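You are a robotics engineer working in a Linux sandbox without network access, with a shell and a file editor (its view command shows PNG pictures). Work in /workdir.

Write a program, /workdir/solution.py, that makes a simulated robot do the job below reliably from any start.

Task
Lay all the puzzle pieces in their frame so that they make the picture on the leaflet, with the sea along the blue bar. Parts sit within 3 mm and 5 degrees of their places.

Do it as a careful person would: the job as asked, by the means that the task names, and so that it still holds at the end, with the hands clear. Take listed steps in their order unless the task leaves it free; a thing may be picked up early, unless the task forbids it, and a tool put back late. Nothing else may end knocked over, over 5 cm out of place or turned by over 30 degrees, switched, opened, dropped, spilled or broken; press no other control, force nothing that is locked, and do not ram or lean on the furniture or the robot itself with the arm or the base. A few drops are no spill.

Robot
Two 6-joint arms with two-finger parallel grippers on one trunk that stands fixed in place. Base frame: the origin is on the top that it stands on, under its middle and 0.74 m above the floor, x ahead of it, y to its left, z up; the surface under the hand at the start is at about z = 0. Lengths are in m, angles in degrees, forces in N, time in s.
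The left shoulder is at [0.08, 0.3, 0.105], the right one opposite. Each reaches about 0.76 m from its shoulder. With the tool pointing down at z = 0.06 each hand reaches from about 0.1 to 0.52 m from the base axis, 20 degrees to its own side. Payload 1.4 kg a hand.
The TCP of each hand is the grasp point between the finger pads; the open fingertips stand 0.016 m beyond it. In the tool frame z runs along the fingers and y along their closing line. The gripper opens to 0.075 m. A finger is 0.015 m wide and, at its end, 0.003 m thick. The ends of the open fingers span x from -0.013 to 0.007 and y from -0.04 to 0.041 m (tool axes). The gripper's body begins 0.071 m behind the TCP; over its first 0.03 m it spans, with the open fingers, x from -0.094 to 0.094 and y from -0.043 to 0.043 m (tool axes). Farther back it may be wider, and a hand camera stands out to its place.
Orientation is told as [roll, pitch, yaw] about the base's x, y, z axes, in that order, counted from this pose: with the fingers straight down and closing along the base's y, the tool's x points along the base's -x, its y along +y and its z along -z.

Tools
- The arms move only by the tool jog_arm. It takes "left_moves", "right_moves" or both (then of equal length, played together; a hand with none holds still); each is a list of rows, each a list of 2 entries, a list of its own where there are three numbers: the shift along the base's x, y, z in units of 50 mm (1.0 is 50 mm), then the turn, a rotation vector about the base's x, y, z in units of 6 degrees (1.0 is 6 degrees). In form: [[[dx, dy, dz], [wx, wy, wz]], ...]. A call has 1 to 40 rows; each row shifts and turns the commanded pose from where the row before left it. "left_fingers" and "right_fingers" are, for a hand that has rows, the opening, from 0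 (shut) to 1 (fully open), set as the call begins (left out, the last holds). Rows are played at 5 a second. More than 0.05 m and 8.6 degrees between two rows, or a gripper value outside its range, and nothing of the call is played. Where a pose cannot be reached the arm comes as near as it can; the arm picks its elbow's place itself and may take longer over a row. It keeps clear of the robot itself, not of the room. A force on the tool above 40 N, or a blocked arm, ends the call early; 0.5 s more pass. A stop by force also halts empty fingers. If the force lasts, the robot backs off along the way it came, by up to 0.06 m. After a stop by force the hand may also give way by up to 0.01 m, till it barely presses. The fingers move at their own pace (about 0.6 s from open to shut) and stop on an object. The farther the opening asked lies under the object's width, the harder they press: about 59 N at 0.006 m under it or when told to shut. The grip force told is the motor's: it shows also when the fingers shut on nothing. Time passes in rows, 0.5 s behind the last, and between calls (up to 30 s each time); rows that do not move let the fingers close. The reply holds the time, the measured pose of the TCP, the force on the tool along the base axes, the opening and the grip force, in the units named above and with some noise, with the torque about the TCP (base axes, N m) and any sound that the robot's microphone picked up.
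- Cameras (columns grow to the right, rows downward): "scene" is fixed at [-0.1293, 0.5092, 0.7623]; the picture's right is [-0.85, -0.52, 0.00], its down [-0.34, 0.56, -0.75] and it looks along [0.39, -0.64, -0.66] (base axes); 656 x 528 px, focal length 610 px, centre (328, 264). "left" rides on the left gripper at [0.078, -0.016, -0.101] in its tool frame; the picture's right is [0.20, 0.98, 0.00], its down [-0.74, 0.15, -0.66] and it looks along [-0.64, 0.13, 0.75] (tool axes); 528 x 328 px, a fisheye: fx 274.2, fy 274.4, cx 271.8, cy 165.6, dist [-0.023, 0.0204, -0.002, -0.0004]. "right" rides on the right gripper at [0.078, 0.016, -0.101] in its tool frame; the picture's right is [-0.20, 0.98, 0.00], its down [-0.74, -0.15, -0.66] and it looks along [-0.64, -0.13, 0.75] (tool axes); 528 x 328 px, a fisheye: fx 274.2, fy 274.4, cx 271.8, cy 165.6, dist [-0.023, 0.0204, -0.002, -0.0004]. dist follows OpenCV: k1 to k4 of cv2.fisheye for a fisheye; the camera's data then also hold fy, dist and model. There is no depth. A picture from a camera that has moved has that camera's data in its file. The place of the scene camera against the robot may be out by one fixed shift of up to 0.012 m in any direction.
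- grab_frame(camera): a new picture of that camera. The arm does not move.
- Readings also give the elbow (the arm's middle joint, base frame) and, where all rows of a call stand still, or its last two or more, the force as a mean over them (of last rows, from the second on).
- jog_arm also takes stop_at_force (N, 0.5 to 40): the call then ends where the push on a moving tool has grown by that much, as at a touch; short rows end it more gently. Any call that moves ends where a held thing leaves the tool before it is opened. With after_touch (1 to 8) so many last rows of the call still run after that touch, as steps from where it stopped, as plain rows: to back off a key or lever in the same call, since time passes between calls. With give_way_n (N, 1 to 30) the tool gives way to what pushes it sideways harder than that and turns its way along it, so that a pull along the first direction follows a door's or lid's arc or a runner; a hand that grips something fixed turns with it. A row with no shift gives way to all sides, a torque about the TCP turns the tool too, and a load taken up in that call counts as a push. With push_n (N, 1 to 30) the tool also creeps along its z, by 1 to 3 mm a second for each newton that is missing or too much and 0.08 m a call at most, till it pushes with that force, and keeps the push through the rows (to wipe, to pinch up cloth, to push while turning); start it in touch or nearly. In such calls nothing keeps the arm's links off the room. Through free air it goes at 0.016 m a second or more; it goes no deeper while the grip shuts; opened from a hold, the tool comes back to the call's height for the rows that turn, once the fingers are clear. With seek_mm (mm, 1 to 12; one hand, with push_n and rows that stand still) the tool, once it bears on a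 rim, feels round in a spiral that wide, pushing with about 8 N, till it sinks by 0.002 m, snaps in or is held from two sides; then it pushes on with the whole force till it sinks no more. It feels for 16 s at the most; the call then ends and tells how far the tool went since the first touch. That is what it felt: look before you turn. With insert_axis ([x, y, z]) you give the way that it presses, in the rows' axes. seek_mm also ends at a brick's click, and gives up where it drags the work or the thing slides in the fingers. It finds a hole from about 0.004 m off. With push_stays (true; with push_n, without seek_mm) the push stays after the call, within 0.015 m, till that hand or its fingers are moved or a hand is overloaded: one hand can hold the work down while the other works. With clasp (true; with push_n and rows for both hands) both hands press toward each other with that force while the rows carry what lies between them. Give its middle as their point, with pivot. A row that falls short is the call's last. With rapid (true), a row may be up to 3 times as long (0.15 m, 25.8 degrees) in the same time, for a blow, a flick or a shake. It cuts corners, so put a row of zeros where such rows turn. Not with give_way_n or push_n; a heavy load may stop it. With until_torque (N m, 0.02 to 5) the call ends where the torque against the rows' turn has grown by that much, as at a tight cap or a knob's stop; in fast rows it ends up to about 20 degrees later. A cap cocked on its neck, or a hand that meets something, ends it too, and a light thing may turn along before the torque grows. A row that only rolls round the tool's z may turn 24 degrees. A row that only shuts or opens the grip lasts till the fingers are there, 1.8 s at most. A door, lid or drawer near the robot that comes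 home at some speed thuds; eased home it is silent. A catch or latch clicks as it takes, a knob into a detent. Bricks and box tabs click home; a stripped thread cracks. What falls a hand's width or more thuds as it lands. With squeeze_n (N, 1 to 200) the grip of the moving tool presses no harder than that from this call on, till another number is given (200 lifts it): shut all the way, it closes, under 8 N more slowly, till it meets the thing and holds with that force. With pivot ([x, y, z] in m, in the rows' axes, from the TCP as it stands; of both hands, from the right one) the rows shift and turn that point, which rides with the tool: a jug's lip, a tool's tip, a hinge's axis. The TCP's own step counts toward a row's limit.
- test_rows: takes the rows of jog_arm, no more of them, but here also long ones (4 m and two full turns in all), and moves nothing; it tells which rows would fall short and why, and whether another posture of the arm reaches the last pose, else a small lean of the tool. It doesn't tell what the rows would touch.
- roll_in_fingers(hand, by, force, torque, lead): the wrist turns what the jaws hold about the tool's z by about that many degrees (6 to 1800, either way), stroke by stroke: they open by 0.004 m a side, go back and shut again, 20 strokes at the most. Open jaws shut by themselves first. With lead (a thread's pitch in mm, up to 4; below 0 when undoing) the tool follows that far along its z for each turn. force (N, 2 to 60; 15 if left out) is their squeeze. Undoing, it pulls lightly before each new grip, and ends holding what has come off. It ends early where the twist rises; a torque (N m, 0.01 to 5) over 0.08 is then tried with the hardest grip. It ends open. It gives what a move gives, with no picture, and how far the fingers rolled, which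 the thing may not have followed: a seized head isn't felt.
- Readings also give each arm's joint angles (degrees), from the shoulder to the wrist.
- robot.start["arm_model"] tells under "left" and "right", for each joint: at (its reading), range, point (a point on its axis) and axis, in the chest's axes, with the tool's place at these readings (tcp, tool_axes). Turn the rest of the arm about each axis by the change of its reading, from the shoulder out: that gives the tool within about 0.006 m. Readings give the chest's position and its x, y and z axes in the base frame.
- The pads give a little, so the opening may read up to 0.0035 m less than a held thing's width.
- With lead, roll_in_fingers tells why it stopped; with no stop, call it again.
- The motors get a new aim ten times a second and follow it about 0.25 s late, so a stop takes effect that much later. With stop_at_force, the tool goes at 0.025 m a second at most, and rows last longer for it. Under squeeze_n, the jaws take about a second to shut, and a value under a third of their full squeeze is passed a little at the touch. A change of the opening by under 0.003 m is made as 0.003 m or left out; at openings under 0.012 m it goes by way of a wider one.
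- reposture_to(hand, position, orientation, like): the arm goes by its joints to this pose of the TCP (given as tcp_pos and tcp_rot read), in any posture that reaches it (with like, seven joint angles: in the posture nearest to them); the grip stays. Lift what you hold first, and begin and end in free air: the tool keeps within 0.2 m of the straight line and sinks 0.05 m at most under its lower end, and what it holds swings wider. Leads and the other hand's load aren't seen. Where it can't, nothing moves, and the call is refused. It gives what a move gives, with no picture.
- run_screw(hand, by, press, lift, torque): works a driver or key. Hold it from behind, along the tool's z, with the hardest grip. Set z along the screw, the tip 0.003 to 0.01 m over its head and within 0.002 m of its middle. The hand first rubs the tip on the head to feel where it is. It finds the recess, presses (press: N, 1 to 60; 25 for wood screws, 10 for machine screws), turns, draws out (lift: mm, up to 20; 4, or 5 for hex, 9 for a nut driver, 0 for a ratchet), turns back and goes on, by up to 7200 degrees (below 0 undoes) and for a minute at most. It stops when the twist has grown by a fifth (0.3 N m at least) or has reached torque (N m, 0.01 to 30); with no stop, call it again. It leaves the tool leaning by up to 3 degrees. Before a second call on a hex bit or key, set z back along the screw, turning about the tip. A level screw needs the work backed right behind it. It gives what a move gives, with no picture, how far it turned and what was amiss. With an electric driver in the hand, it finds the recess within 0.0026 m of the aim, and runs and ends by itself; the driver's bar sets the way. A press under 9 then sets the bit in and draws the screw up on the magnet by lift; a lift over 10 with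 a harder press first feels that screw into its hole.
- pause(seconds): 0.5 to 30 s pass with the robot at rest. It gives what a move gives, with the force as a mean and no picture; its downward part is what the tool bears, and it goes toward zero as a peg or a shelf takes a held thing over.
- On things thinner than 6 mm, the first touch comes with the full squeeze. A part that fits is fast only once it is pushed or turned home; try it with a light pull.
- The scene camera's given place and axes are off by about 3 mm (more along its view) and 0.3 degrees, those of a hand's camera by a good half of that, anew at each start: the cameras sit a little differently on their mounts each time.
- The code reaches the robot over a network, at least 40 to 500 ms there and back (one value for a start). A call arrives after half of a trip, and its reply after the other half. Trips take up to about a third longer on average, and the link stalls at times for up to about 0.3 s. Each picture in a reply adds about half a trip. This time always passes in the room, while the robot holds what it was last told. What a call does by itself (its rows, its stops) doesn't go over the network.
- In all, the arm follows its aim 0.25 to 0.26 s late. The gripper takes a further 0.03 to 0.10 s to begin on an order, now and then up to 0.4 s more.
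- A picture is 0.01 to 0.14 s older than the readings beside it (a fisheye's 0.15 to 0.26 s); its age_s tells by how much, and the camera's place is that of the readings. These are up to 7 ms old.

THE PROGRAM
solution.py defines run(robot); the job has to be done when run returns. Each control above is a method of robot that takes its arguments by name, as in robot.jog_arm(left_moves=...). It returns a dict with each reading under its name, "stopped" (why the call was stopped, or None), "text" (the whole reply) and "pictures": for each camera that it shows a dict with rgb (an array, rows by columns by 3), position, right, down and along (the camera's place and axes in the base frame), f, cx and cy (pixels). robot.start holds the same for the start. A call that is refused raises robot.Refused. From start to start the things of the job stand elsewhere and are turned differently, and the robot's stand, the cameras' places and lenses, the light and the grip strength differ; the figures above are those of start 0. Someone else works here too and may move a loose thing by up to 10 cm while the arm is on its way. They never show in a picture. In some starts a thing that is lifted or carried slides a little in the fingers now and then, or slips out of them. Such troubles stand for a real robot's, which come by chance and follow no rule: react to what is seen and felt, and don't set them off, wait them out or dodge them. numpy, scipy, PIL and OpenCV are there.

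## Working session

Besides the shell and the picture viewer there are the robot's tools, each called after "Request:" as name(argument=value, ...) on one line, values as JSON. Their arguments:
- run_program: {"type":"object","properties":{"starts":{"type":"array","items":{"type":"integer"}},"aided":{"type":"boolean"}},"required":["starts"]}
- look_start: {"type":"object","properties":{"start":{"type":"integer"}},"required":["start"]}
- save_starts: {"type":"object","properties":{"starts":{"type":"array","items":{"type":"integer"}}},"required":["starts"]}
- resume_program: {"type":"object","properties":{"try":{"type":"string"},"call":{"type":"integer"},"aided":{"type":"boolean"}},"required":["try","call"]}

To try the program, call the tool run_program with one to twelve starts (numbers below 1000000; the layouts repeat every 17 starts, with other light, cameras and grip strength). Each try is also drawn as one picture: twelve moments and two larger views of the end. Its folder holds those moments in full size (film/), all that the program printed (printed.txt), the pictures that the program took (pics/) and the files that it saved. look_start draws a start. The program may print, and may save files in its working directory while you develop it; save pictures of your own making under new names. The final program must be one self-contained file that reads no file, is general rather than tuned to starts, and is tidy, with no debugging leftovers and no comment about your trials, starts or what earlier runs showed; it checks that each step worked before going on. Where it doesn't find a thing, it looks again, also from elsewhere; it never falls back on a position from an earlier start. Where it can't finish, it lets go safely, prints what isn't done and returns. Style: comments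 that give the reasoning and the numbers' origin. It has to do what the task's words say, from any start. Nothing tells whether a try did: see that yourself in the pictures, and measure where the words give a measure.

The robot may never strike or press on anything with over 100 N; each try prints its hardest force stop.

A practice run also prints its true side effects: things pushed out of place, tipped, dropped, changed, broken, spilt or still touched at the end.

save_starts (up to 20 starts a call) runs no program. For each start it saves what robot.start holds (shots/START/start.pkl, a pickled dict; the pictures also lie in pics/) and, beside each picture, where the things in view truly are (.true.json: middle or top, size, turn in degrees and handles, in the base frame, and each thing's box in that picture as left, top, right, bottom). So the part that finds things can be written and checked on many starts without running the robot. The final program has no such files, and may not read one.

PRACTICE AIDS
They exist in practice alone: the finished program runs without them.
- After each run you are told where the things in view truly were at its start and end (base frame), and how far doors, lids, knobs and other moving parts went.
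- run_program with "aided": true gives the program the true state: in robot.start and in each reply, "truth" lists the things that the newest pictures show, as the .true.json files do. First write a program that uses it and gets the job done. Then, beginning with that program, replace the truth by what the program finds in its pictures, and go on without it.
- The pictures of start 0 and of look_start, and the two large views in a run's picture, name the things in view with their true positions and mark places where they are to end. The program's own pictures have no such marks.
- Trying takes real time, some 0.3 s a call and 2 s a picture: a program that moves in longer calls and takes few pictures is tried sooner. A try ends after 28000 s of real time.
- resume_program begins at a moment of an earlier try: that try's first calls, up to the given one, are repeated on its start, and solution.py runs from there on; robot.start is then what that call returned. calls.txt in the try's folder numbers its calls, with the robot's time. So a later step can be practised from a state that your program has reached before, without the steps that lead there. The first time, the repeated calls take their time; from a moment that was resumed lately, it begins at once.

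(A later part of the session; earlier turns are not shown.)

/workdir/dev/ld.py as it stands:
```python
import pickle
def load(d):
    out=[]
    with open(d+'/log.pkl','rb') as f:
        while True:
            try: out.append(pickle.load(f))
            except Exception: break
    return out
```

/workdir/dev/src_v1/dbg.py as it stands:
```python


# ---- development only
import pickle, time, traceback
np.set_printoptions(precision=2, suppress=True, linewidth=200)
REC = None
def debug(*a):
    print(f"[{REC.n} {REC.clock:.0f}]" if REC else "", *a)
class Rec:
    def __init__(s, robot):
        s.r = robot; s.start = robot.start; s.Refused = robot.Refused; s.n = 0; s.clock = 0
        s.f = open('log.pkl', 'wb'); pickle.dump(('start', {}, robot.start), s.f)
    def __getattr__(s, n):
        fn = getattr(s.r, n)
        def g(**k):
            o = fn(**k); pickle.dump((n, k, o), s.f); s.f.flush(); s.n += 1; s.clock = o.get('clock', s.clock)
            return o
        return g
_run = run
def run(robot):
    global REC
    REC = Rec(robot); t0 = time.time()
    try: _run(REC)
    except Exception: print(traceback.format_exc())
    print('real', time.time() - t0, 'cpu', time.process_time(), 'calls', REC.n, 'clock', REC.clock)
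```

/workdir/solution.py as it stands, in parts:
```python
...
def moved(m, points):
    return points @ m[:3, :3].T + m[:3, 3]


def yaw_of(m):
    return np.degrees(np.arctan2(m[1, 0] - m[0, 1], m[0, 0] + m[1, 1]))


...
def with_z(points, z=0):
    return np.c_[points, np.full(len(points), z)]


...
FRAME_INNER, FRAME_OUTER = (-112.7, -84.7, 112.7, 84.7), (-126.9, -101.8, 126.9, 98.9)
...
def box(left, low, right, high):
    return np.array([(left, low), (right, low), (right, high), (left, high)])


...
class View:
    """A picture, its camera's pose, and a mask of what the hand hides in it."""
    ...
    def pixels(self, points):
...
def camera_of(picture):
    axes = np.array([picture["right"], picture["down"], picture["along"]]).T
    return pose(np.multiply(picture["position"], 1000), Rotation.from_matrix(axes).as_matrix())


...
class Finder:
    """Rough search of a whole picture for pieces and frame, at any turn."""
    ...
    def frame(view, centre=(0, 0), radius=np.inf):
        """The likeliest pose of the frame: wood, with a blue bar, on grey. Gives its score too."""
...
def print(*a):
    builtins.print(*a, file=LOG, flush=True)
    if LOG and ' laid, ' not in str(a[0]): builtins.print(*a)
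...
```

```bash
cd /workdir && cat src/c_arm.py
```

```text
# ------------------------------------------------------------------ the arms
# Link lengths and joint ranges are those of the robot's arm model. The six joints
# are counted here as swing, shoulder, elbow, wrist pitch, wrist roll and twist,
# all zero with the upper arm upright, the forearm level and the fingers down.

DOWN = np.diag((-1.0, 1, -1))
UPPER_ARM, FOREARM, WRIST_DROP, WRIST_TO_TCP = 264, (245, 0, 60), 74, (44, 0, 166.3)
# The ranges, less 4 degrees for the dither; the elbow stops short of the upper arm.
JOINT_LOW = np.array((-140, -84, -84, -174, -84, -114))
JOINT_HIGH = np.array((140, 114, 66, -6, 84, 114))
# How far a command has to lead each joint before its friction lets go (measured).
STICTION = np.array((0.55, 1.2, 1.2, 1.4, 1.15, 1.2))
SHOULDER = np.array((0, 1, 0, 0, 0, 0))
# The axes of the trunk and of the arms' feet, and how near to them the robot lets
# the camera, the TCP, the gripper's back and the wrist come (found with test_rows).
POSTS = np.array([(0, 0), (60, 300), (60, -300)])
HAND_POINTS = np.array([(78, 0, -101), (0, 0, 0), (-60, 0, -80), (-44, 0, -166)])
HAND_ROOM = np.array([(70, 84, 84), (70, 95, 95), (90, 120, 120), (104, 120, 120)])
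# A finger's outline as the hand's camera sees it, in tool axes from the pad.
FINGER = np.array([(-47.5, 2.2, -31), (-3.4, -1.2, 11.8), (8.7, -1, 12.8), (7.6, 2.5, 15.7),
                   (9.6, 6.4, -13.8), (1.1, 29.8, -49.1), (2.6, 27.1, -62.3)])
# At this height of the TCP a held piece passes 16 mm over the tallest knobs.
TRAVEL_Z = 75
WIDEST = 75         # the gripper's full opening


def raised(tool):
    return at_height(tool, max(tool[2, 3], TRAVEL_Z))


class Trouble(Exception):
    """A step did not work out; the job looks again and plans anew."""


class Arm:
    """One arm. Joint angles are in terms of its readings; offsets make them true."""

    def __init__(self, robot, name, offsets):
        self.robot, self.name, self.offsets = robot, name, offsets
        self.side = 1 if name == "left" else -1
        self.foot = np.array((60, 300 * self.side, 105))
        self.take_readings(robot.start)
        self.aim = self.joints              # where the joints were last meant to go
        self.command = self.joints          # what they were told, to get there
        self.bias = np.zeros(6)             # command less outcome after a dither
        self.mount = inv(self.forward(self.joints)) @ camera_of(robot.start["pictures"][name])
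        self.held = self.grip = None        # the piece in the hand and its pose in tool axes
        self.parked = False

    def take_readings(self, reply):
        tool = pose(np.multiply(reply[self.name + "_tcp_pos"], 1000),
                    euler("xyz", reply[self.name + "_tcp_rot"]) @ DOWN)
        # The pose is given more finely than the joint angles, so these are taken from it.
        self.joints = self.solve(tool) + self.offsets
        self.posture = reply[self.name + "_joint angles"]
        self.width = 1000 * reply[self.name + "_gripper_width"]

    def forward(self, q):
        swing, shoulder, forearm, pitch = np.radians((q[0], *np.cumsum(q[1:4])))
        links = np.array([(0, UPPER_ARM), FOREARM[::2], (0, -WRIST_DROP)]) @ (1, 1j)
        wrist = 20 + links @ np.exp(-1j * np.array((shoulder, forearm, pitch)))
        axes = euler("z", q[0]) @ euler("YXZ", (np.degrees(pitch), q[4], q[5])) @ DOWN
        place = (wrist.real * np.cos(swing), wrist.real * np.sin(swing), wrist.imag)
        return pose(self.foot + place + axes @ WRIST_TO_TCP, axes)

    def tool(self, joints=None):
        return self.forward((self.joints if joints is None else joints) + self.offsets)

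    def reach(self, place):
        return apart(place, pose(self.foot))

    def stiction(self, q):
        """The shoulder's friction grows with its load: it doubles from 230 to 560 mm of reach."""
        return STICTION * (1 + SHOULDER * (self.reach(self.forward(q)) - 230) / 330)

    def slopes(self, joints, in_tool):
        """How a pose that rides with the tool moves per degree of each joint (one column each)."""
        return np.transpose([difference(self.tool(joints + 0.01 * step) @ in_tool,
                                        self.tool(joints) @ in_tool) for step in np.eye(6)]) / 0.01

    def solve(self, tool):
        """The joint readings that put the tool there (NaN where the arm is too short)."""
        x, y, z = tool[:3, 3] - tool[:3, :3] @ WRIST_TO_TCP - self.foot
        swing = np.degrees(np.arctan2(y, x))
        wrist = flat(0, 0, 0, -swing)[:3, :3] @ tool[:3, :3] @ DOWN
        pitch, roll, twist = np.degrees(np.arctan2(
            (wrist[0, 2], -wrist[1, 2], wrist[1, 0]), (wrist[2, 2], norm(wrist[1, :2]), wrist[1, 1])))
        out = np.hypot(x, y) - 20 + WRIST_DROP * np.sin(np.radians(pitch))
        up = z + WRIST_DROP * np.cos(np.radians(pitch))
        span, forearm = np.hypot(out, up), norm(FOREARM)
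        if not 50 < span < UPPER_ARM + forearm - 2:
            return np.full(6, np.nan)
        shoulder = np.arctan2(out, up) - np.arccos(
            (UPPER_ARM ** 2 + span ** 2 - forearm ** 2) / (2 * UPPER_ARM * span))
        slope = np.arctan2(out - UPPER_ARM * np.sin(shoulder), up - UPPER_ARM * np.cos(shoulder))
        shoulder, slope = np.degrees((shoulder, slope - np.arctan2(*FOREARM[::2])))
        return np.array((swing, shoulder, slope - shoulder, pitch - slope, roll, twist)) - self.offsets

    def slack(self, tool):
        """The least room, in degrees or mm, that a pose leaves to any limit (below 0: none)."""
        q, lifted = self.solve(tool), self.solve(raised(tool))
        if np.isnan(q[0] + lifted[0]):
            return -np.inf
        room = norm(moved(tool, HAND_POINTS)[:, None, :2] - POSTS, axis=2) - HAND_ROOM
        # An arm that reaches past the trunk has to pass it with its forearm too.
        ahead, aside, _ = -self.foot @ flat(0, 0, 0, q[0])[:3, :3]
        room = np.append(room, np.hypot(aside, ahead - np.clip(ahead, 0, self.reach(tool) - 60)) - 118)
        # The elbow is straight at -76; beyond -52 it answers too little to be steered.
        return min(*(q - JOINT_LOW), *(JOINT_HIGH - q), q[2] + 52, lifted[2] + 60, room.min())

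    def rows(self, commands):
        poses = [self.forward(q) for q in (self.command, *commands)]
        return [(difference(b, a).reshape(2, 3) / [[50], [6]]).tolist()
                for a, b in zip(poses, poses[1:])]

    def anchor(self):
        """State the commanded pose outright. Rows are relative, and their sum creeps."""
        tool = self.forward(self.command)
        angles = Rotation.from_matrix(tool[:3, :3] @ DOWN).as_euler("xyz", degrees=True)
        with suppress(self.robot.Refused):      # then the next one will do
            self.take_readings(self.robot.reposture_to(
                hand=self.name, position=(tool[:3, 3] / 1000).tolist(),
                orientation=angles.tolist(), like=self.posture))
            return #D
        debug("ANCHOR REFUSED") #D

    def play(self, commands, opening=None):
        """Send joint commands as rows within the rows' limits. Tells whether all were played."""
        steps = [self.command]
        for q in commands:
            shift, turn = norm(difference(self.forward(q), self.forward(steps[-1])).reshape(2, 3), axis=1)
            steps += list(np.linspace(steps[-1], q, 2 + int(max(shift / 47, turn / 8.2)))[1:])
        fingers = {} if opening is None else {self.name + "_fingers": opening / WIDEST}
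        self.parked = False
        for i in range(1, len(steps), 40):
            chunk = steps[i:i + 40]
            reply = self.robot.jog_arm(**{self.name + "_moves": self.rows(chunk)}, **fingers)
            self.take_readings(reply)
            self.command = chunk[-1]
            if reply["stopped"] or "out of reach" in reply["text"]:
                debug("STOP", reply["stopped"], [l for l in reply["text"].split("\n") if "reach" in l or "sound" in l], self.tool()[:3, 3], reply[self.name + "_ft_force"]) #D
                self.command = self.aim = self.joints
                self.anchor()
                # Ending a little short does no harm: the next picture tells where the hand is.
                if reply["stopped"] or norm((self.tool() - self.tool(steps[-1]))[:3, 3]) > 20:
                    raise Trouble(f"the {self.name} arm {reply['stopped'] or 'fell short'}")
                return False
        return True

    def line(self, start, end):
        """Joint angles that take the TCP straight from one posture to the other.

        The wrist's angles are blended rather than the tool's, so the twist never
        tries the short way round through its stop. Near the arm's foot the line bends
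        round it.
        """
        a, b = self.tool(start)[:3, 3], self.tool(end)[:3, 3]
        change = end - start
        count = 2 + int(max(norm(b - a) / 35, abs(change[0] + change[5]) / 7, abs(change).max() / 9))
        path = []
        for t in np.arange(1, count) / count:
            q, place = start + t * change, a + t * (b - a)
            radius = min(250, (1 - t) * self.reach(pose(a)) + t * self.reach(pose(b)))
            place[:2] += (place - self.foot)[:2] * max(radius / self.reach(pose(place)) - 1, 0)
            for _ in range(5):
                point = self.solve(pose(place, self.tool(q)[:3, :3]))
                if np.isnan(point[0]):
                    point = start + t * change
                    break
                q[0] = point[0]
            path.append(point)
        return path + [end]

    def route(self, last, tools):
        """Commands through the given poses, each joint led by its stiction while it moves."""
        commands, lead = [], np.zeros(6)
        for tool in tools:
            end = self.solve(tool)
            if np.isnan(end[0]):
                raise Trouble(f"the {self.name} arm does not reach")
            if abs(end - last).max() < 0.01:
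                continue
            for q in self.line(last, end) + [end]:
                lead, last = np.clip(lead + 2 * (q - last), -1, 1), q
                command = q + lead * self.stiction(q) + self.bias
                commands.append(np.clip(command, JOINT_LOW - 3, JOINT_HIGH + 3))
        return commands

    def dither(self, centre, which=1):
        """A dying shake that leaves the joints in the middle of their friction bands.

        Shoulder and elbow swing against each other, so the hand keeps its height.
        """
        sizes = self.stiction(centre) + np.outer(np.linspace(0.4, -0.4, 8), STICTION)
        swings = sizes * which * np.outer((-1) ** np.arange(8), (1, 1, -1, 1, 1, 1))
        return [*(centre + np.repeat(swings, 2, axis=0)), centre]

    def go(self, *tools, opening=None, exact=False):
        commands = self.route(self.aim, tools) or [self.command]
        aim = self.solve(tools[-1])
        if self.play(commands + (self.dither(aim + self.bias) if exact else []), opening):
            self.aim = aim
            self.bias += 0.25 * exact * np.clip(aim - self.joints, -1, 1)
        debug("  go", self.name[0], tools[-1][:3, 3], "err", difference(self.tool(), tools[-1]), "dq", self.joints - aim, "X" * exact) #D

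    def way(self, start, end):
        """Poses that lead up from start, around the robot's own posts and over to end."""
        steps = [raised(start)]
        if apart(start, end) > 60 or abs(self.solve(start) - self.solve(end))[5] > 25:
            # From x = 250 on the hand can twist freely in front of the posts.
            steps += [self.upright(250, *tool[1:3, 3], self.solve(tool)[5])
                      for tool in (steps[0], end) if tool[0, 3] < 235]
        return [step for step in steps if self.slack(step) > -np.inf] + [end]

    def travel(self, tool, opening=None):
        self.anchor()
        self.go(*self.way(self.tool(self.aim), tool), opening=opening)

    def can_visit(self, *tools):
        """Ask the robot whether it can travel to each pose in turn and dither there."""
        if min(map(self.slack, tools)) < 0:
            return False
        commands, last, share = [], self.aim, 40 // len(tools) - 4
        for tool in tools:
            route = self.route(last, self.way(self.tool(last), raised(tool)))
            commands += route[::-1 - len(route) // share][::-1]
            commands += self.route(self.solve(raised(tool)), [tool])[-1:]
            last = self.solve(tool)
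            commands += self.dither(last)[1:3] + [last]
        try:
            reply = self.robot.test_rows(**{self.name + "_moves": self.rows(commands)})
        except self.robot.Refused:
            debug("  test refused", traceback.format_exc()[-150:]) #D
            return False
        if "fall short" in reply["text"]: debug("  test", [self.solve(t) for t in tools], len(commands), reply["text"][:170]) #D
        return "fall short" not in reply["text"]

    def upright(self, x, y, z, twist):
        """The pose at that place with the fingers down and the wrist so twisted."""
        dx, dy = (x, y) - self.foot[:2]
        aside = np.clip(WRIST_TO_TCP[0] * np.sin(np.radians(twist)) / np.hypot(dx, dy), -1, 1)
        yaw = np.degrees(np.arctan2(dy, dx) + np.arcsin(aside)) + twist
        return flat(x, y, z, yaw) @ pose(turn=DOWN)

    def trim(self, change):
        """Turn some joints by a little. Friction keeps the others just where they are."""
        which = change != 0
        aim = self.joints + change
        if self.play(self.dither(aim + self.bias, which)):
            self.aim = aim
            self.bias += 0.25 * which * np.clip(aim - self.joints, -1, 1)
        debug("  trim", change, "dq", self.joints - aim) #D

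    def dip(self, angle):
        """Lower (or raise) the hand by the shoulder alone, on an arc that is known exactly."""
        aim, way = self.joints + angle * SHOULDER, np.sign(angle)
        # If it already stands against more than the usual lead, that is what it takes.
        lead = max(self.stiction(aim)[1], way * (self.command - self.bias - self.joints)[1])
        self.play(list(np.linspace(self.joints, aim, 6) + self.bias + way * lead * SHOULDER))
        debug("  dip", round(angle, 2), "dq", self.joints - aim, "lead", round(lead, 2)) #D
        self.aim = self.joints

    def set_opening(self, opening):
        self.play([self.command] * 5, opening)

    def park(self):
        """Fold away to the arm's own side, high over the table."""
        if not self.parked:
            self.travel(self.upright(200, 520 * self.side, 120, 0))
            self.parked = True

    def fingers(self):
        one = FINGER + (0, self.width / 2, 0)
        return one, one * (1, -1, 1)

    def view(self):
        picture = self.robot.grab_frame(camera=self.name)["pictures"][self.name]
        view = View(picture, self.tool() @ self.mount)
        view.hidden[255:] = 1       # the gripper's body
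        for finger in self.fingers():
            for corners in (finger[:5], finger[[0, 4, 5, 6]]):
                view.cover(view.hidden, moved(self.tool(), corners), 5)
        return view

    def calibrate_mount(self, picture):
        """The camera sits up to 3 mm off on its mount; the dark fingers show by how much."""
        one, other = self.fingers()
        points, ways = map(np.concatenate, zip(sampled(one[::-1], 2, False), sampled(other, 2, False)))
        model = Edges(points, ways, np.full(points.shape, -60), np.zeros(len(points), bool))
        view = View(picture, self.mount)
        fit = view.fit(np.eye(4), {"hand": np.eye(4)}, (1.6,) * 3 + (0.17,) * 3, (12, 8, 4, 2),
                       models={"hand": model})
        debug("mount", self.name, difference(fit.pose, np.eye(4)), fit.found) #D
        if fit.found["hand"] > 0.3:
            self.mount = inv(fit.pose) @ self.mount


class Table:
    """Where the things lie, and the errors of the joint readings, in one Kalman filter.

    Things lie flat and mostly stay put, so whatever else the pictures seem to say
    comes from the readings. The state holds six offsets for each arm, six angles of
    play that are new in each picture, and x, y, z and yaw of each thing.
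    """

    PLAY = np.array((0.25, 0.15, 0.15, 0.3, 0.3, 0.3))

    def __init__(self):
        self.state = np.zeros(18 + 4 * (FRAME + 1))
        self.covariance = np.eye(len(self.state)) * 2.0 ** 2
        self.offsets = {"left": self.state[:6], "right": self.state[6:12]}
        self.leans = {}     # for each thing whose place is known: its tilt, in its own axes

    def __contains__(self, thing):
        return thing in self.leans

    def __getitem__(self, thing):
        return flat(*self.state[self.slot(thing)]) @ self.leans[thing]

    @staticmethod
    def slot(thing):
        return slice(18 + 4 * thing, 22 + 4 * thing)

    def restart(self, slot, values, spread):
        self.state[slot] = values
        self.covariance[slot] = self.covariance[:, slot] = 0
        self.covariance[slot, slot] = np.diag(np.square(spread))

    def put(self, thing, place):
        self.restart(self.slot(thing), (*place[:3, 3], yaw_of(place)), (100, 100, 30, 30))
        if thing == FRAME:
            height = self.slot(thing).start + 2
            self.restart(slice(height, height + 1), FRAME_TOP, [0.2])
        self.leans[thing] = np.eye(4)

    def forget(self, thing):
        self.leans.pop(thing, None)

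    def update(self, arm, view, fits):
        """Take in the things fitted in one picture of that arm's camera."""
        play = slice(12, 18)
        self.restart(play, 0, self.PLAY)
        for thing, fit in sorted(fits.items(), key=lambda item: np.trace(item[1].covariance[:5, :5])):
            in_tool = arm.mount @ inv(view.camera) @ fit.pose
            joints = arm.joints + self.state[play]
            place = arm.tool(joints) @ in_tool
            slopes = np.zeros((6, len(self.state)))
            slopes[:, play] = arm.slopes(joints, in_tool)
            slopes[:, slice(0, 6) if arm.name == "left" else slice(6, 12)] = slopes[:, play]
            slopes[[0, 1, 2, 5], self.slot(thing)] = -np.eye(4)
            noise = 4 * fit.covariance + np.diag(
                np.square((0.7, 0.7, 0.7, 0.25, 0.25, 1e3 if thing == SUN else 0.3)))

            def surprise(rows):
                miss = difference(place, levelled(self[thing]))[rows]
                spread = (slopes @ self.covariance @ slopes.T + noise)[np.ix_(rows, rows)]
                return np.sqrt(miss @ inv(spread) @ miss)

            if thing not in self or surprise([0, 1, 2, 5]) > 5:
                if thing in self: debug("  MOVED", thing, difference(place, self[thing])) #D
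                self.put(thing, place)
            self.leans[thing] = np.eye(4)
            if surprise([3, 4]) > 4:
                debug("  TILTED", thing, difference(place, self[thing])) #D
                self.leans[thing] = inv(levelled(place)) @ place
                noise[[3, 4], [3, 4]] = 1e6
            gain = self.covariance @ slopes.T @ inv(slopes @ self.covariance @ slopes.T + noise)
            self.state -= gain @ difference(place, self[thing])
            self.covariance -= gain @ slopes @ self.covariance
            self.covariance = (self.covariance + self.covariance.T) / 2
```

```bash
cd /workdir && cat src/a_model.py src/dbg.py build.sh
```

```text
"""Lay the 13 pieces of the seaside puzzle in their frame, sea along the blue bar.

The cut and the print of the puzzle are kept as a drawing. Pieces and frame are
found by matching that drawing to the pictures, and measured by fitting its
edges. The arms' readings are too coarse for the 1.2 mm gap between pieces, so
each piece is taken by its knob and lined up with its neighbours in one and the
same picture before it is lowered. A piece that no arm can both fetch and lay is
first set down where that can be done.

Lengths are in mm and angles in degrees; poses are 4 x 4 matrices.
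"""
from collections import Counter, namedtuple
from contextlib import suppress
from copy import copy

import cv2
import numpy as np
from scipy.optimize import minimize
from scipy.spatial.transform import Rotation

inv = np.linalg.inv
norm = np.linalg.norm


# ------------------------------------------------------------------ geometry

def pose(shift=(0, 0, 0), turn=(0, 0, 0)):
    """A pose from a shift and a rotation vector or matrix."""
    m = np.eye(4)
    m[:3, :3] = turn if np.ndim(turn) == 2 else cv2.Rodrigues(np.radians(turn))[0]
    m[:3, 3] = shift
    return m


def flat(x, y, z, yaw):
    return pose((x, y, z), (0, 0, yaw))


def euler(axes, angles):
    return Rotation.from_euler(axes, angles, degrees=True).as_matrix()


def moved(m, points):
    return points @ m[:3, :3].T + m[:3, 3]


def yaw_of(m):
    return np.degrees(np.arctan2(m[1, 0] - m[0, 1], m[0, 0] + m[1, 1]))


def tilt_of(m):
    return np.degrees(np.arccos(np.clip(m[2, 2], -1, 1)))


def levelled(m):
    return flat(*m[:3, 3], yaw_of(m))


def at_height(m, z):
    return pose((m[0, 3], m[1, 3], z), m[:3, :3])


def difference(a, b):
    """Shift and rotation vector that lead from pose b to pose a."""
    turn = Rotation.from_matrix(a[:3, :3] @ b[:3, :3].T).as_rotvec(degrees=True)
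    return np.r_[a[:3, 3] - b[:3, 3], turn]


def apart(a, b):
    return norm(a[:2, 3] - b[:2, 3])


def unit(v, soft=1e-9):
    return v / (norm(v, axis=-1, keepdims=True) + soft)


def with_z(points, z=0):
    return np.c_[points, np.full(len(points), z)]


# ---------------------------------------------------------------- the puzzle
# Sizes and colours are measured in close pictures of the puzzle and its leaflet.
# The print is 224 x 168 with its origin at the lower left. Pieces 0 to 11 run
# row by row from there, 12 is the round sun. A piece's pose is that of its top
# face under the knob; the frame's is that of the middle of the finished picture.

PITCH, THICKNESS, GAP = 56, 6, 1.2
KNOB_RADIUS, KNOB_HEIGHT = 6.5, 18
SUN, SUN_MIDDLE, SUN_RADIUS = 12, (168, 112), 16
PIECES = range(13)
FRAME, FRAME_TOP = 13, 14
FRAME_INNER, FRAME_OUTER = (-112.7, -84.7, 112.7, 84.7), (-126.9, -101.8, 126.9, 98.9)
BLUE_BAR = (-112.7, -101.8, 112.7, -84.7)
WOOD, BAR_BLUE, SIDE_BROWN = (175, 128, 78), (60, 115, 200), (60, 50, 40)

# Half a tab as (along the side, outward), and for each joint (piece with the
# tab, piece with the notch) the tab's offset from the side's middle and its scale.
TAB = np.array([(6.3, 0), (3.6, 1.8), (6.05, 6), (5.25, 9.7), (2.1, 11.55)])
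JOINTS = {(1, 0): (5, 1.14), (2, 1): (-5, 1), (3, 2): (-5, 1), (4, 5): (-5, 1),
          (5, 6): (-2.5, 1), (6, 7): (-5, 1), (9, 8): (2.5, 1.14), (10, 9): (-2.5, 1.14),
          (11, 10): (2.5, 1), (0, 4): (5, 1.14), (5, 1): (-5, 1), (2, 6): (-5, 1),
          (7, 3): (5, 1), (4, 8): (-5, 1), (9, 5): (-2.5, 1), (6, 10): (-5, 1.14),
          (11, 7): (5, 1)}


def oval(x, y, a, b):
    t = np.linspace(0, 2 * np.pi, int(12 + 2 * a), endpoint=False)
    return np.c_[x + a * np.cos(t), y + b * np.sin(t)]


def box(left, low, right, high):
    return np.array([(left, low), (right, low), (right, high), (left, high)])


def stroke(width, *points):
    points = np.array(points)
    sides = unit(np.diff(points, axis=0))[:, ::-1] * (width / 2, -width / 2)
    return [(a + s, b + s, b - s, a - s) for a, b, s in zip(points, points[1:], sides)]


def wave(level, height, period, crest):
    x = np.arange(-4, 230, 2)
    y = level + height * np.cos(2 * np.pi * (x - crest) / period)
    return np.r_[np.c_[x, y], [(228, -4), (-4, -4)]]


def drawing():
    """The print over the sky, as (colour, polygon) from back to front."""
    ray = np.array([(15, -4.1), (42, 0), (15, 4.1)])
    layers = [
        ((250, 145, 30), [ray @ euler("z", a)[:2, :2] + SUN_MIDDLE for a in range(0, 360, 30)]),
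        ((245, 205, 40), [oval(*SUN_MIDDLE, SUN_RADIUS, SUN_RADIUS)]),
        # Cloud, kite and birds.
        ((240, 238, 235), [oval(15.8, 142.8, 10.4, 8.2), oval(29.1, 149.15, 12.6, 10.4),
                           oval(45, 142.8, 10.1, 8.25), oval(30.2, 138.1, 10.35, 8.5)]),
        ((80, 50, 130), stroke(1.6, (87.6, 127.8), (80.7, 117.5), (87.45, 109.2), (73.9, 97.3))),
        ((135, 60, 160), [[(82.95, 161.1), (98.6, 151.1), (87.6, 127.4), (69.4, 147.9)]]),
        ((35, 45, 60), [part for x, y in ((132.15, 157.7), (206.15, 154.5))
                        for part in stroke(1.7, (x - 9, y), (x - 4.45, y + 3.65), (x, y),
                                           (x + 4.45, y + 3.65), (x + 9, y))]),
        # Sea, island and boat.
        ((55, 160, 200), [wave(70.47, 2.4, 32.05, 119.9)]),
        ((35, 125, 195), [wave(47.03, 3.05, 37.42, 139.9)]),
        ((30, 90, 170), [wave(20.2, 3, 44.8, 114.2)]),
        ((238, 210, 135), [oval(14.63, 0.18, 59.5, 50.3)]),
        ((220, 50, 45), [[(71.44, 57), (129.6, 56.5), (118.7, 40.15), (83, 40.15)]]),
        ((240, 238, 235), [[(75.8, 60.1), (102, 60), (102.1, 104.5)]]),
        ((235, 200, 35), [[(105.2, 60), (125.5, 60.2), (105.3, 95.4)]]),
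        # Two fish and their eyes.
        ((250, 160, 45), [oval(147.85, 15.1, 11.3, 6.85), [(138.9, 15), (128.6, 23), (128.6, 7.2)]]),
        ((250, 115, 165), [oval(197.1, 37.05, 11.3, 6.85), [(206.2, 37), (216.4, 45), (216.4, 29)]]),
        ((35, 45, 60), [oval(153.75, 16.7, 1.4, 1.4), oval(191.3, 38.6, 1.25, 1.25)])]
    # The plant: five pairs of leaves, dark and light by turns, and the stem.
    for i, (y, w, low, tip, high) in enumerate((
            (43.74, 25.96, 1.7, 15.2, 11.5), (54.76, 22.76, 3.5, 16, 11.8),
            (67.26, 19.76, 2.1, 15.3, 11.1), (78.5, 16.67, 3, 16, 11.5),
            (90.5, 13.46, 2.5, 15.6, 11.8))):
        leaf = np.array([(0, 0), (0.7 * w, low), (w, tip), (0.33 * w, high)])
        layers.append(((105, 175, 70) if i % 2 else (50, 135, 60),
                       [leaf * (side, 1) + (24.6, y) for side in (1, -1)]))
    layers.append(((35, 115, 50), stroke(2.5, (24.5, 28), (24.5, 100.8))))
    return [(colour, np.array(shape)) for colour, shapes in layers for shape in shapes]


def painted(per_mm):
    y = np.arange(168 * per_mm)[:, None, None] / per_mm
    sky = np.array((205, 228, 240)) - (y - 70) / 98 * np.array((95, 38, 10))
    image = np.repeat(sky.clip(0, 255).astype(np.uint8), 224 * per_mm, axis=1)
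    for colour, shape in DRAWING:
        cv2.fillPoly(image, [np.int32(np.round(shape * per_mm * 16))], colour, shift=4)
    return image


DRAWING = drawing()
PRINT = painted(8)


def print_colour(points):
    x, y = np.clip(points * 8 + 0.5, 0, np.array(PRINT.shape[1::-1]) - 1).astype(int).T
    return PRINT[y, x].astype(float)


def middle(k):
    return np.array(SUN_MIDDLE if k == SUN else ((k % 4 + 0.5) * PITCH, (k // 4 + 0.5) * PITCH))


def home(k):
    """Where piece k belongs, in the frame's axes."""
    return flat(*(middle(k) - (112, 84)), 0, 0)


def outline(k):
    """The rim of piece k, anticlockwise about its knob: half a gap inside the cut."""
    if k == SUN:
        return oval(0, 0, SUN_RADIUS - GAP / 2, SUN_RADIUS - GAP / 2)
    cut = []
    for out, step in zip(np.array(((0, -1), (1, 0), (0, 1), (-1, 0))), (-4, 1, 4, -1)):
        along = np.array((-out[1], out[0]))
        corner = PITCH / 2 * (out - along)
        if np.allclose(corner + middle(k), SUN_MIDDLE):
            cut += [corner + SUN_RADIUS * (along * np.sin(a) - out * np.cos(a))
                    for a in np.linspace(0, np.pi / 2, 9)]
        else:
            cut.append(corner)
        for joint, way in (((k, k + step), 1), ((k + step, k), -1)):
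            if joint in JOINTS:
                offset, scale = JOINTS[joint]
                cut += [out * (PITCH / 2 + way * u) + along * v + abs(along) * offset
                        for v, u in np.r_[TAB * (-1, 1), TAB[::-1]] * scale]
    after = unit(np.roll(cut, -1, 0) - cut)[:, ::-1] * (1, -1)
    before = np.roll(after, 1, 0)
    return cut - GAP / 2 * (before + after) / (1 + (before * after).sum(1, keepdims=True))


def neighbours(k):
    return [j for j in PIECES if 0 < norm(middle(j) - middle(k)) <= PITCH]


def depth_in(polygon, points):
    """How far each point lies inside the polygon (below 0: outside)."""
    polygon = np.float32(polygon)
    return np.array([cv2.pointPolygonTest(polygon, (x, y), True) for x, y in points[:, :2].tolist()])


def sampled(line, spacing=1.3, closed=True):
    """Points along a line, kept off its corners, and the line's direction at each."""
    points, ways = [], []
    for a, b in zip(line, np.roll(line, -1, 0) if closed else line[1:]):
        n = max(2, int(norm(b - a) / spacing))
        points += [a + (b - a) * i / n for i in range(1, n)]
        ways += [unit(b - a)] * (n - 1)
    return np.array(points), np.array(ways)


# Edge points with their direction, the colour on their left less that on their
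# right, and whether a side wall drops away on their right.
Edges = namedtuple("Edges", "points ways steps walls")


def edges(points, ways, steps, wall=False, z=0):
    return Edges(with_z(points, z), with_z(ways), np.zeros((len(points), 3)) + steps,
                 np.full(len(points), wall))


def joined(parts):
    return Edges(*map(np.concatenate, zip(*parts)))


def piece_edges(k):
    points, ways = sampled(OUTLINES[k])
    inside = print_colour(points + ways[:, ::-1] * (-1, 1) + middle(k))
    rim = edges(points, ways, inside - SIDE_BROWN, wall=True)
    points, ways = map(np.concatenate, zip(*(sampled(shape) for _, shape in DRAWING)))
    left = ways[:, ::-1] * (-0.5, 0.5)
    steps = print_colour(points + left) - print_colour(points - left)
    keep = (norm(steps, axis=1) > 25) & (depth_in(OUTLINES[k], points - middle(k)) > 2)
    return joined([rim, edges(points[keep] - middle(k), ways[keep], steps[keep])])


def frame_edges():
    parts = []
    for line in (box(*FRAME_OUTER), box(*FRAME_INNER)[::-1]):
        points, ways = sampled(line, 2)
        blue = depth_in(box(*BLUE_BAR), points) > -0.1
        parts.append(edges(points, ways, np.where(blue[:, None], BAR_BLUE, WOOD) - 40, wall=True))
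    for end in np.roll(box(*BLUE_BAR), 1, 0).reshape(2, 2, 2):
        parts.append(edges(*sampled(end, closed=False), np.subtract(BAR_BLUE, WOOD)))
    return joined(parts)


OUTLINES = [outline(k) for k in PIECES]
EDGES = [piece_edges(k) for k in PIECES] + [frame_edges()]
# The knob with a margin, for masking what it hides.
KNOB = np.concatenate([with_z(oval(0, 0, KNOB_RADIUS + 2, KNOB_RADIUS + 2)[::3], z)
                       for z in (0, KNOB_HEIGHT)])




# ---- development only
import pickle, time, traceback, builtins
np.set_printoptions(precision=2, suppress=True, linewidth=200)
REC = JOB = None
DROP = 0
LOG = None
def debug(*a):
    builtins.print(f"[{REC.n} {REC.clock:.0f}]" if REC else "", *a, file=LOG, flush=True)
def print(*a):
    builtins.print(*a, file=LOG, flush=True)
    if LOG and ' laid, ' not in str(a[0]): builtins.print(*a)
_init = Job.__init__
def _init2(s, r):
    global JOB
    _init(s, r); JOB = s
Job.__init__ = _init2
class Rec:
    def __init__(s, robot):
        s.r = robot; s.start = robot.start; s.Refused = robot.Refused; s.n = 0; s.clock = 0; s.drops = 0
        s.rng = np.random.default_rng(int(robot.start['pictures']['scene']['rgb'].sum()))
        s.f = open('log.pkl', 'wb'); pickle.dump(('start', {}, robot.start), s.f)
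    def __getattr__(s, n):
        fn = getattr(s.r, n)
        def call(**k):
            o = fn(**k); pickle.dump((n, k, o), s.f); s.f.flush(); s.n += 1; s.clock = o.get('clock', s.clock)
            return o
        def g(**k):
            a = JOB and JOB.holder()
            rows = a and n == 'jog_arm' and k.get(a.name + '_moves')
            if rows and s.drops < 9 and a.name + '_fingers' not in k and norm(np.sum(rows, 0)[0, :2]) > 1.2 and s.rng.random() < DROP:
                i = int(s.rng.integers(3, max(len(rows), 4))); s.drops += 1; z = [[[0, 0, 0], [0, 0, 0]]]
                call(**{a.name + '_moves': rows[:i]})
                call(**{a.name + '_moves': (rows[i:i + 1] + z * 2), a.name + '_fingers': 0.22})
                o = dict(call(**{a.name + '_moves': z * 2, a.name + '_fingers': 0})); o['stopped'] = 'TEST DROP'
                return o
            return call(**k)
        return g
_run = run
def run(robot):
    global REC, LOG
    LOG = open('debug.txt', 'w')
    REC = Rec(robot); t0 = time.time()
    try: _run(REC)
    except Exception: print(traceback.format_exc())
    print('real', round(time.time() - t0), 'cpu', round(time.process_time()), 'calls', REC.n, 'clock', REC.clock)
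cd /workdir
if [ "$1" = final ]; then cat src/a_model.py src/b_vision.py src/c_arm.py src/d_job.py | grep -v '#D$' > solution.py
else cat src/a_model.py src/b_vision.py src/c_arm.py src/d_job.py src/dbg.py > solution.py; fi
```

```bash
cd /workdir && ls -d runs/013*; for s in 120 121; do echo == $s; grep -n -B8 -A3 "^frame:" runs/013_start$s/debug.txt | cut -c1-220 | head -90; done
```

```text
runs/013_start102
runs/013_start106
runs/013_start109
runs/013_start110
runs/013_start111
runs/013_start112
runs/013_start115
runs/013_start117
runs/013_start118
runs/013_start120
runs/013_start121
runs/013_start122
== 120
1-[0 0] mount left [-0.75  0.7   1.02  0.11  0.01 -0.11] {'hand': np.float64(0.7671232876712328)}
2-[0 0] mount right [-0.48 -0.92  1.15 -0.07 -0.01  0.07] {'hand': np.float64(0.8972602739726028)}
3-[2 16]   go l [200. 520. 120.] err [-5.2   0.9  -0.5   0.21  0.7  -0.53] dq [ 0.46 -0.26  0.45  0.    0.7  -0.99] 
4:frame: no view of the frame
5-[4 19]   go r [ 400.2 -292.4  121.8] err [ 0.5  0.2 -0.  -0.  -0.1  0.1] dq [ 0.04  0.02 -0.05 -0.07 -0.    0.06] 
6-[6 23]   go r [ 200. -520.  120.] err [-5.1   2.2  -2.3   0.01  0.72  0.33] dq [-0.21 -0.62  1.29 -0.28 -0.6   0.54] 
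7:frame: no view of the frame
8-[10 41]   go l [307.13 137.13 120.  ] err [ 3.07 -4.83 -2.9  -0.73  0.2  -0.47] dq [ 0.08  0.83 -0.37 -0.8  -0.68 -0.55] 
9-[11 41]   look 4:0.91 off [-0.    0.71  0.72  1.    0.59  0.01]
10-[14 44]   go l [347.45 188.71 120.  ] err [ 3.49 -0.5  -0.92 -0.3  -0.11  0.63] dq [ 0.35  0.61 -0.53 -0.32 -0.2   0.28] 
== 121
1-[0 0] mount left [-2.3   0.71  2.6   0.09 -0.   -0.07] {'hand': np.float64(0.821917808219178)}
2-[0 0] mount right [ 3.54  1.74 -0.58 -0.09 -0.01  0.09] {'hand': np.float64(0.8424657534246576)}
3-[2 16]   go r [ 200. -520.  120.] err [-1.   -0.2  -1.9  -0.38  0.23  0.53] dq [ 0.12 -0.25  0.69 -0.63 -0.4   0.41] 
4-[5 22]   go l [311.17 323.92 120.  ] err [ 2.03 -3.62 -0.5  -0.36 -0.98 -0.47] dq [-0.61 -0.49  0.51 -1.03 -0.27  0.14] 
5-[6 22]   frame [490.75 262.73   4.58] [88.1   1.32  0.95  0.4   0.4 ] [0.96 0.94 1.42]
6:frame: the frame is not seen clearly
7-[8 27]   go l [313.3 320.2 119.4] err [-1.   -0.4  -0.3  -0.21 -0.19  0.  ] dq [ 0.02 -0.4   0.39 -0.2  -0.19 -0.01] 
8-[10 34]   go l [200. 520. 120.] err [-0.9   0.4  -0.8   0.05  0.08  1.17] dq [ 0.3  -0.03  0.21 -0.18  0.1   0.87] 
9-[14 51]   go l [311.17 323.92 120.  ] err [ 1.23 -1.72 -1.3  -0.34 -0.78 -0.07] dq [-0.19 -0.45  0.65 -1.02 -0.28  0.11] 
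10-[15 51]   frame [485.25 247.21  12.1 ] [87.34  0.98  0.88  0.34  0.34] [0.62 0.61 0.88]
11:frame: the frame is not seen clearly
12-[17 55]   go l [311.9 321.7 118.6] err [-0.8  -0.3  -0.2  -0.11 -0.19  0.  ] dq [-0.02 -0.35  0.35 -0.2  -0.1   0.02] 
13-[20 60]   go l [307.13 137.13 120.  ] err [-2.93 -0.53 -4.1   0.3   1.03  0.62] dq [-0.18  0.62  0.19  0.16 -0.48  0.8 ] 
14-[21 60]   look 1:0.81 10:0.78 4:0.91 off [ 0.02 -1.41 -1.38 -1.76 -0.64 -0.02]
15-[24 66]   go l [195.61  22.54 120.  ] err [-1.99  0.11 -0.93  0.08 -0.16  0.22] dq [-0.44 -0.08  0.34 -0.22  0.18  0.66] 
16-[25 66]   look 9:0.98 3:0.93 10:0.93 5:0.97 off [-0.08 -0.72 -1.59 -1.73 -0.4   1.33]
17-[28 73]   go l [110. 150. 120.] err [-1.45  1.5  -1.42  0.25 -0.21  0.13] dq [-0.6  -0.15  0.48 -0.1   0.24  0.73] 
18-[29 73]   look 5:0.91 off [-0.02 -0.24 -1.89 -1.99 -0.45  0.98]
19-[32 81]   go l [374.93 163.81 120.  ] err [-1.07  0.74 -2.33  0.46  0.53  0.25] dq [-0.02  0.33  0.16  0.17  0.21  0.27] 
20-[33 81]   look 1:0.97 5:0.91 4:0.91 off [ 0.17  0.41 -2.1  -2.55 -0.49  1.62]
21:frame: no view of the frame
22-[35 87]   go l [376.9  163.66 114.28] err [-0.39 -0.33 -0.4   0.07 -0.03  0.3 ] dq [-0.06 -0.06  0.18 -0.12  0.07  0.36] 
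23-[37 92]   go l [200. 520. 120.] err [-1.14 -0.19 -1.55 -0.17  0.37  0.37] dq [ 0.09  0.16  0.23 -0.05  0.22  0.28] 
24-[41 110]   go l [311.17 323.92 120.  ] err [ 2.11  0.14 -0.7   0.18 -0.76 -0.44] dq [-0.09 -0.29  0.47 -0.92  0.24 -0.35] 
```

```bash
cd /workdir && sed -n 1,22p runs/013_start120/debug.txt | cut -c1-200; echo; sed -n 24,50p runs/013_start121/debug.txt | cut -c1-200; ls runs/013_start120/pics | head -5; cat dev/show.py
```

```text
[0 0] mount left [-0.75  0.7   1.02  0.11  0.01 -0.11] {'hand': np.float64(0.7671232876712328)}
[0 0] mount right [-0.48 -0.92  1.15 -0.07 -0.01  0.07] {'hand': np.float64(0.8972602739726028)}
[2 16]   go l [200. 520. 120.] err [-5.2   0.9  -0.5   0.21  0.7  -0.53] dq [ 0.46 -0.26  0.45  0.    0.7  -0.99] 
frame: no view of the frame
[4 19]   go r [ 400.2 -292.4  121.8] err [ 0.5  0.2 -0.  -0.  -0.1  0.1] dq [ 0.04  0.02 -0.05 -0.07 -0.    0.06] 
[6 23]   go r [ 200. -520.  120.] err [-5.1   2.2  -2.3   0.01  0.72  0.33] dq [-0.21 -0.62  1.29 -0.28 -0.6   0.54] 
frame: no view of the frame
[10 41]   go l [307.13 137.13 120.  ] err [ 3.07 -4.83 -2.9  -0.73  0.2  -0.47] dq [ 0.08  0.83 -0.37 -0.8  -0.68 -0.55] 
[11 41]   look 4:0.91 off [-0.    0.71  0.72  1.    0.59  0.01]
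[14 44]   go l [347.45 188.71 120.  ] err [ 3.49 -0.5  -0.92 -0.3  -0.11  0.63] dq [ 0.35  0.61 -0.53 -0.32 -0.2   0.28] 
[15 44]   frame [314.36 151.48   6.5 ] [-90.41   0.41   0.63   0.97   0.97] [0.12 0.18 0.18]
[18 53]   go l [131.99 450.36  75.  ] err [-2.81 -1.13  1.19 -0.21  0.99  0.76] dq [ 0.09 -0.05 -0.21  0.79  0.86  0.68] 
[19 53]   look 2:0.99 0:0.95 8:0.99 off [ 0.03 -0.18  0.16  2.66 -0.07 -0.14]
[20 53] PICK 0 left [115.18 460.97   9.23] q [ 79.5  -10.23  45.92 -38.33   0.07  33.47] lean 0
[21 60]   go l [114.59 462.35  30.23] err [-0.76 -0.38  0.06 -0.39  0.04  0.2 ] dq [ 0.25  0.27 -0.16  0.28 -0.03 -0.05] X
[22 60]   knob miss [-1.25 -2.72  0.83] 0.88
[24 62] LAY 0 left [254.76 236.42  13.99] q [-27.32  -3.19  38.73 -37.07   0.83 -43.03]
[26 71]   go l [254.96 235.99  75.  ] err [-2.85  0.7   0.22  0.57  0.36 -0.47] dq [-0.48 -0.14  0.21  0.51  0.34  0.02] 
[27 71]   grip 0 [-0.07  0.3  -0.01  0.11  0.14 -0.05] [-0.09  0.36 21.81] 0.93 11.2
[27 71]   frame [303.62 150.21  13.73] [-91.64   0.28   0.66   0.9    0.9 ] [0.07 0.13 0.2 ]
[27 71]   try 0 height 39.2 top 39.6 miss 13.52 spare -11.92 room 1.28 tilt 9.2 [-1.76  1.82 39.25 -0.28  0.5   0.18]
[28 76]   go l [250.65 234.02  46.75] err [ 0.29  0.12 -1.33  0.    0.2  -0.08] dq [ 0.12  0.31  0.06 -0.19 -0.09 -0.2 ] X

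[41 110]   go l [311.17 323.92 120.  ] err [ 2.11  0.14 -0.7   0.18 -0.76 -0.44] dq [-0.09 -0.29  0.47 -0.92  0.24 -0.35] 
[42 110]   frame [337.29 248.48  15.96] [-90.     0.07   0.76   0.89   0.89] [0.16 0.1  0.19]
[45 115]   go l [470.31   4.05  75.  ] err [ 1.06 -2.43 -5.33  0.52  0.43 -0.65] dq [-0.11  1.39 -1.35  0.51  0.03 -0.56] 
[46 115]   look 1:0.98 4:0.92 off [ 0.44  0.69 -1.92 -2.98 -0.51  1.51]
[47 115] PICK 1 left [475.62   5.2   11.47] q [ -45.27   50.3   -31.95  -17.63   14.07 -106.07] lean 14
[48 124]   go l [472.51   3.33  31.84] err [-0.23  0.65 -1.71  0.31  0.28 -0.02] dq [ 0.03  0.34 -0.27  0.33  0.02 -0.06] X
[49 124]   knob miss [ 3.21  3.03 -1.23] 0.96
[50 129]   go l [476.25   2.63  31.36] err [-0.82 -0.21 -0.83  0.07  0.01  0.02] dq [-0.1  -0.05  0.28 -0.16  0.05  0.12] X
[51 129]   knob miss [ 0.91  0.32 -0.57] 0.95
[53 132] LAY 1 left [283.36 277.05  14.  ] q [  6.    11.6   28.04 -23.94  -6.92  31.42]
[55 141]   go l [286.69 279.83  75.  ] err [-0.71  0.74 -1.43  0.21  0.    0.31] dq [ 0.13 -0.14  0.45 -0.36  0.16  0.23] 
[56 141]   grip 1 [-0.28  0.45  0.48 -0.03 -0.04  0.06] [-0.71  0.4  20.57] 0.94 11.2
[56 141]   frame [337.51 248.18  13.59] [-89.4    0.84   0.58   0.97   0.97] [0.09 0.19 0.11]
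[56 141]   try 0 height 39.1 top 39.7 miss 11.18 spare -9.59 room 1.34 tilt 6.9 [-2.57  0.75 39.14  0.85  0.42 -0.03]
[57 147]   go l [287.17 278.46  45.56] err [-0.67  0.9   0.05  0.03  0.17 -0.15] dq [ 0.14  0.06 -0.04  0.17  0.09 -0.27] X
[58 147]   grip 1 [ 0.2  -0.03 -0.27  0.11  0.16  0.13] [-0.5   0.37 20.3 ] 0.99 11.2
[58 147]   frame [337.53 248.12  13.91] [-89.74   0.76   0.54   0.97   0.97] [0.08 0.19 0.09]
[58 147]   try 1 height 11.2 top 12.0 miss 1.21 spare 0.65 room 1.34 tilt 0.5 [-1.    1.73 11.18  1.74  0.04  0.08]
[59 152]   trim [ 0.    0.    0.   -0.17 -0.29 -0.  ] dq [-0.05 -0.08  0.09 -0.2  -0.1   0.09]
[60 152]   grip 1 [-0.1  -0.02  0.13  0.   -0.15  0.14] [-0.61  0.35 20.43] 1.0 11.2
[60 152]   frame [337.34 247.89  13.94] [-89.75   0.57   0.55   0.98   0.98] [0.08 0.19 0.09]
[60 152]   try 2 height 10.9 top 12.1 miss 1.00 spare -0.12 room 1.34 tilt 0.4 [-0.03  3.46 10.91  2.21 -0.22  0.05]
[61 157]   trim [ 0.    0.    0.    0.21  0.1  -0.  ] dq [ 0.01  0.    0.01 -0.11  0.08 -0.03]
[62 157]   grip 1 [ 0.04  0.02 -0.05 -0.07 -0.18  0.05] [-0.56  0.37 20.38] 0.99 11.2
[62 157]   frame [337.38 247.99  13.94] [-89.76   0.51   0.55   0.97   0.97] [0.08 0.19 0.09]
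[62 157]   try 3 height 10.9 top 12.1 miss 0.50 spare 0.40 room 1.34 tilt 0.3 [-0.55  2.92 10.94  2.2   0.13 -0.05]
[63 159]   dip 2.05 dq [ 0.16  0.01 -0.17  0.25 -0.02 -0.02] lead 1.1
000_left.json
000_left.png
000_right.json
000_right.png
000_scene.json
import sys;sys.path.insert(0,'dev')
from ld import load
import cv2,numpy as np
a=[];L=None
for x in sys.argv[1:]:
    if not x.isdigit(): L=load('runs/'+x);continue
    p=list(L[int(x)][2]['pictures'].values())[0]['rgb'][:,:,::-1].copy()
    p=cv2.resize(p,(528,328));cv2.putText(p,x,(5,320),0,.6,(0,255,255),2);a.append(p)
n=3 if len(a)>4 or len(a)==3 else 2 if len(a)>1 else 1
while len(a)%n:a.append(a[0]*0)
im=np.vstack([np.hstack(a[i:i+n]) for i in range(0,len(a),n)])
if n<3: im=cv2.resize(im,None,fx=[0,2,1.4][n],fy=[0,2,1.4][n],interpolation=cv2.INTER_CUBIC)
cv2.imwrite('dev/a.png',im)
```

```bash
cd /workdir && cat > dev/fr.py <<'E'
import sys,pickle,numpy as np,cv2
sys.path.insert(0,'/workdir')
from solution import *
ims=[]
for r in sys.argv[1:]:
    st=pickle.load(open(r+'/log.pkl','rb'))[2]
    p=st['pictures']['scene']; v=View(p,camera_of(p))
    s,pl=Finder.frame(v); print(r,s,pl[:3,3],yaw_of(pl))
    im=np.ascontiguousarray(p['rgb'][...,::-1])
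    cv2.polylines(im,[np.int32(v.pixels(moved(pl,with_z(box(*FRAME_OUTER)))))],True,(0,0,255),1)
    ims.append(im)
cv2.imwrite('/workdir/dev/a.png',np.hstack(ims))
E
python dev/fr.py runs/013_start120 runs/013_start121
```

```text
runs/013_start120 0.4045758843421936 [  68. -732.   14.] -90.00000000000001
runs/013_start121 0.5404297113418579 [308. 264.  14.] -90.00000000000001
```

View /workdir/dev/a.png

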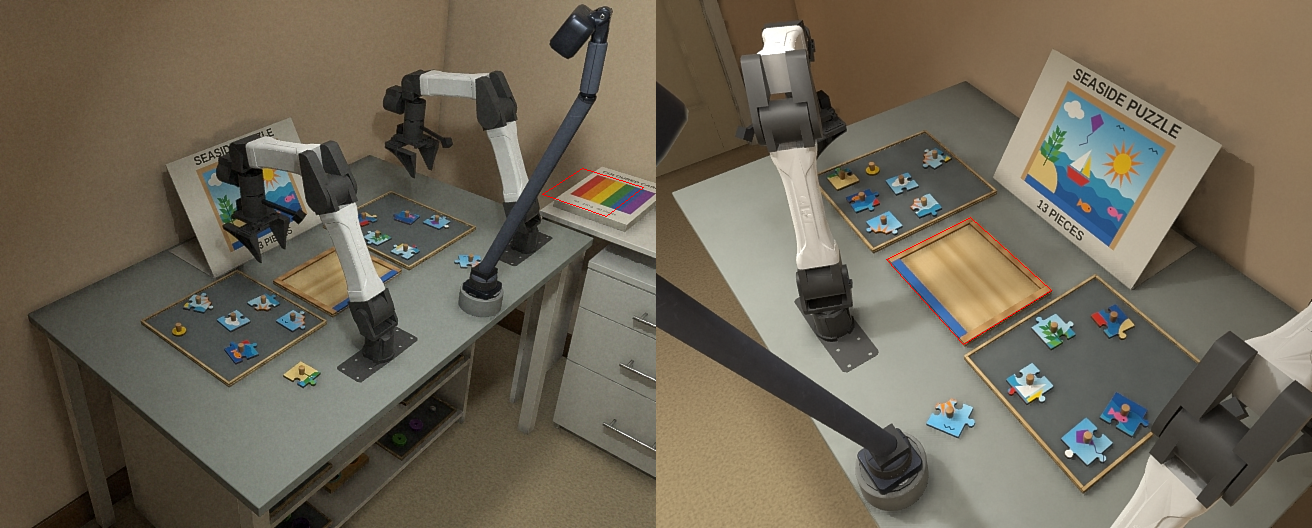

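```bash
cd /workdir && python dev/show.py 013_start121 6 15 42 && cat dev/ld.py dev/replay.py | head -80
```

```text
import pickle
def load(d):
    out=[]
    with open(d+'/log.pkl','rb') as f:
        while True:
            try: out.append(pickle.load(f))
            except Exception: break
    return out
# replay a recorded run through its own solution.py, collecting lay data
import sys, pickle, os, numpy as np, io, contextlib
os.environ['OMP_NUM_THREADS']='1'
d=sys.argv[1]
def it(d):
    with open(d+'/log.pkl','rb') as f:
        while True:
            try: yield pickle.load(f)
            except EOFError: return
class R:
    class Refused(Exception): pass
    def __init__(s): s.g=it(d); s.start=next(s.g)[2]; s.n=0
    def __getattr__(s,n):
        def f(**k):
            m,kk,o=next(s.g); s.n+=1
            assert m==n,(s.n,m,n)
            return o
        return f
src=open(d+'/solution.py').read().split('# ---- development only')[0]
G={'__name__':'sol'}; exec(src,G)
import traceback; G['traceback']=traceback
out=[]; r=R()
def debug(*a):
    t=str(a[0]); L=sys._getframe(1).f_locals
    if t.startswith('  try') or t.startswith('  IN'):
        job,arm=L['self'],L['arm']; F=np.linalg.inv(L['frame'])
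        out.append(dict(kind='IN' if 'IN' in t else 'try',n=r.n,k=L['k'],attempt=L['attempt'],dips=L['dips'],piece=F@L['piece'],cam=F@arm.tool()@arm.mount,tool=F@arm.tool(),laid=dict(job.laid),arm=arm.name,
            pic=L['view'].lens if L['dips'] else None, width=arm.width))
    elif t.startswith('  BLOCKED'): out[-1]['kind']='BLOCKED'
    elif t.startswith('  laid?'):
        out.append(dict(kind='laid',n=r.n,k=L['k'],piece=L['place'],free=np.linalg.inv(L['frame'])@L['free'].pose,cam=np.linalg.inv(L['frame'])@L['view'].camera,laid=dict(L['self'].laid)))
G['debug']=debug
try:
    with contextlib.redirect_stdout(io.StringIO()): G['run'](r)
except (AssertionError,StopIteration) as e: print('diverged',e)
pickle.dump(out,open(d+'/lay.pkl','wb')); print(d,r.n,len(out))
```

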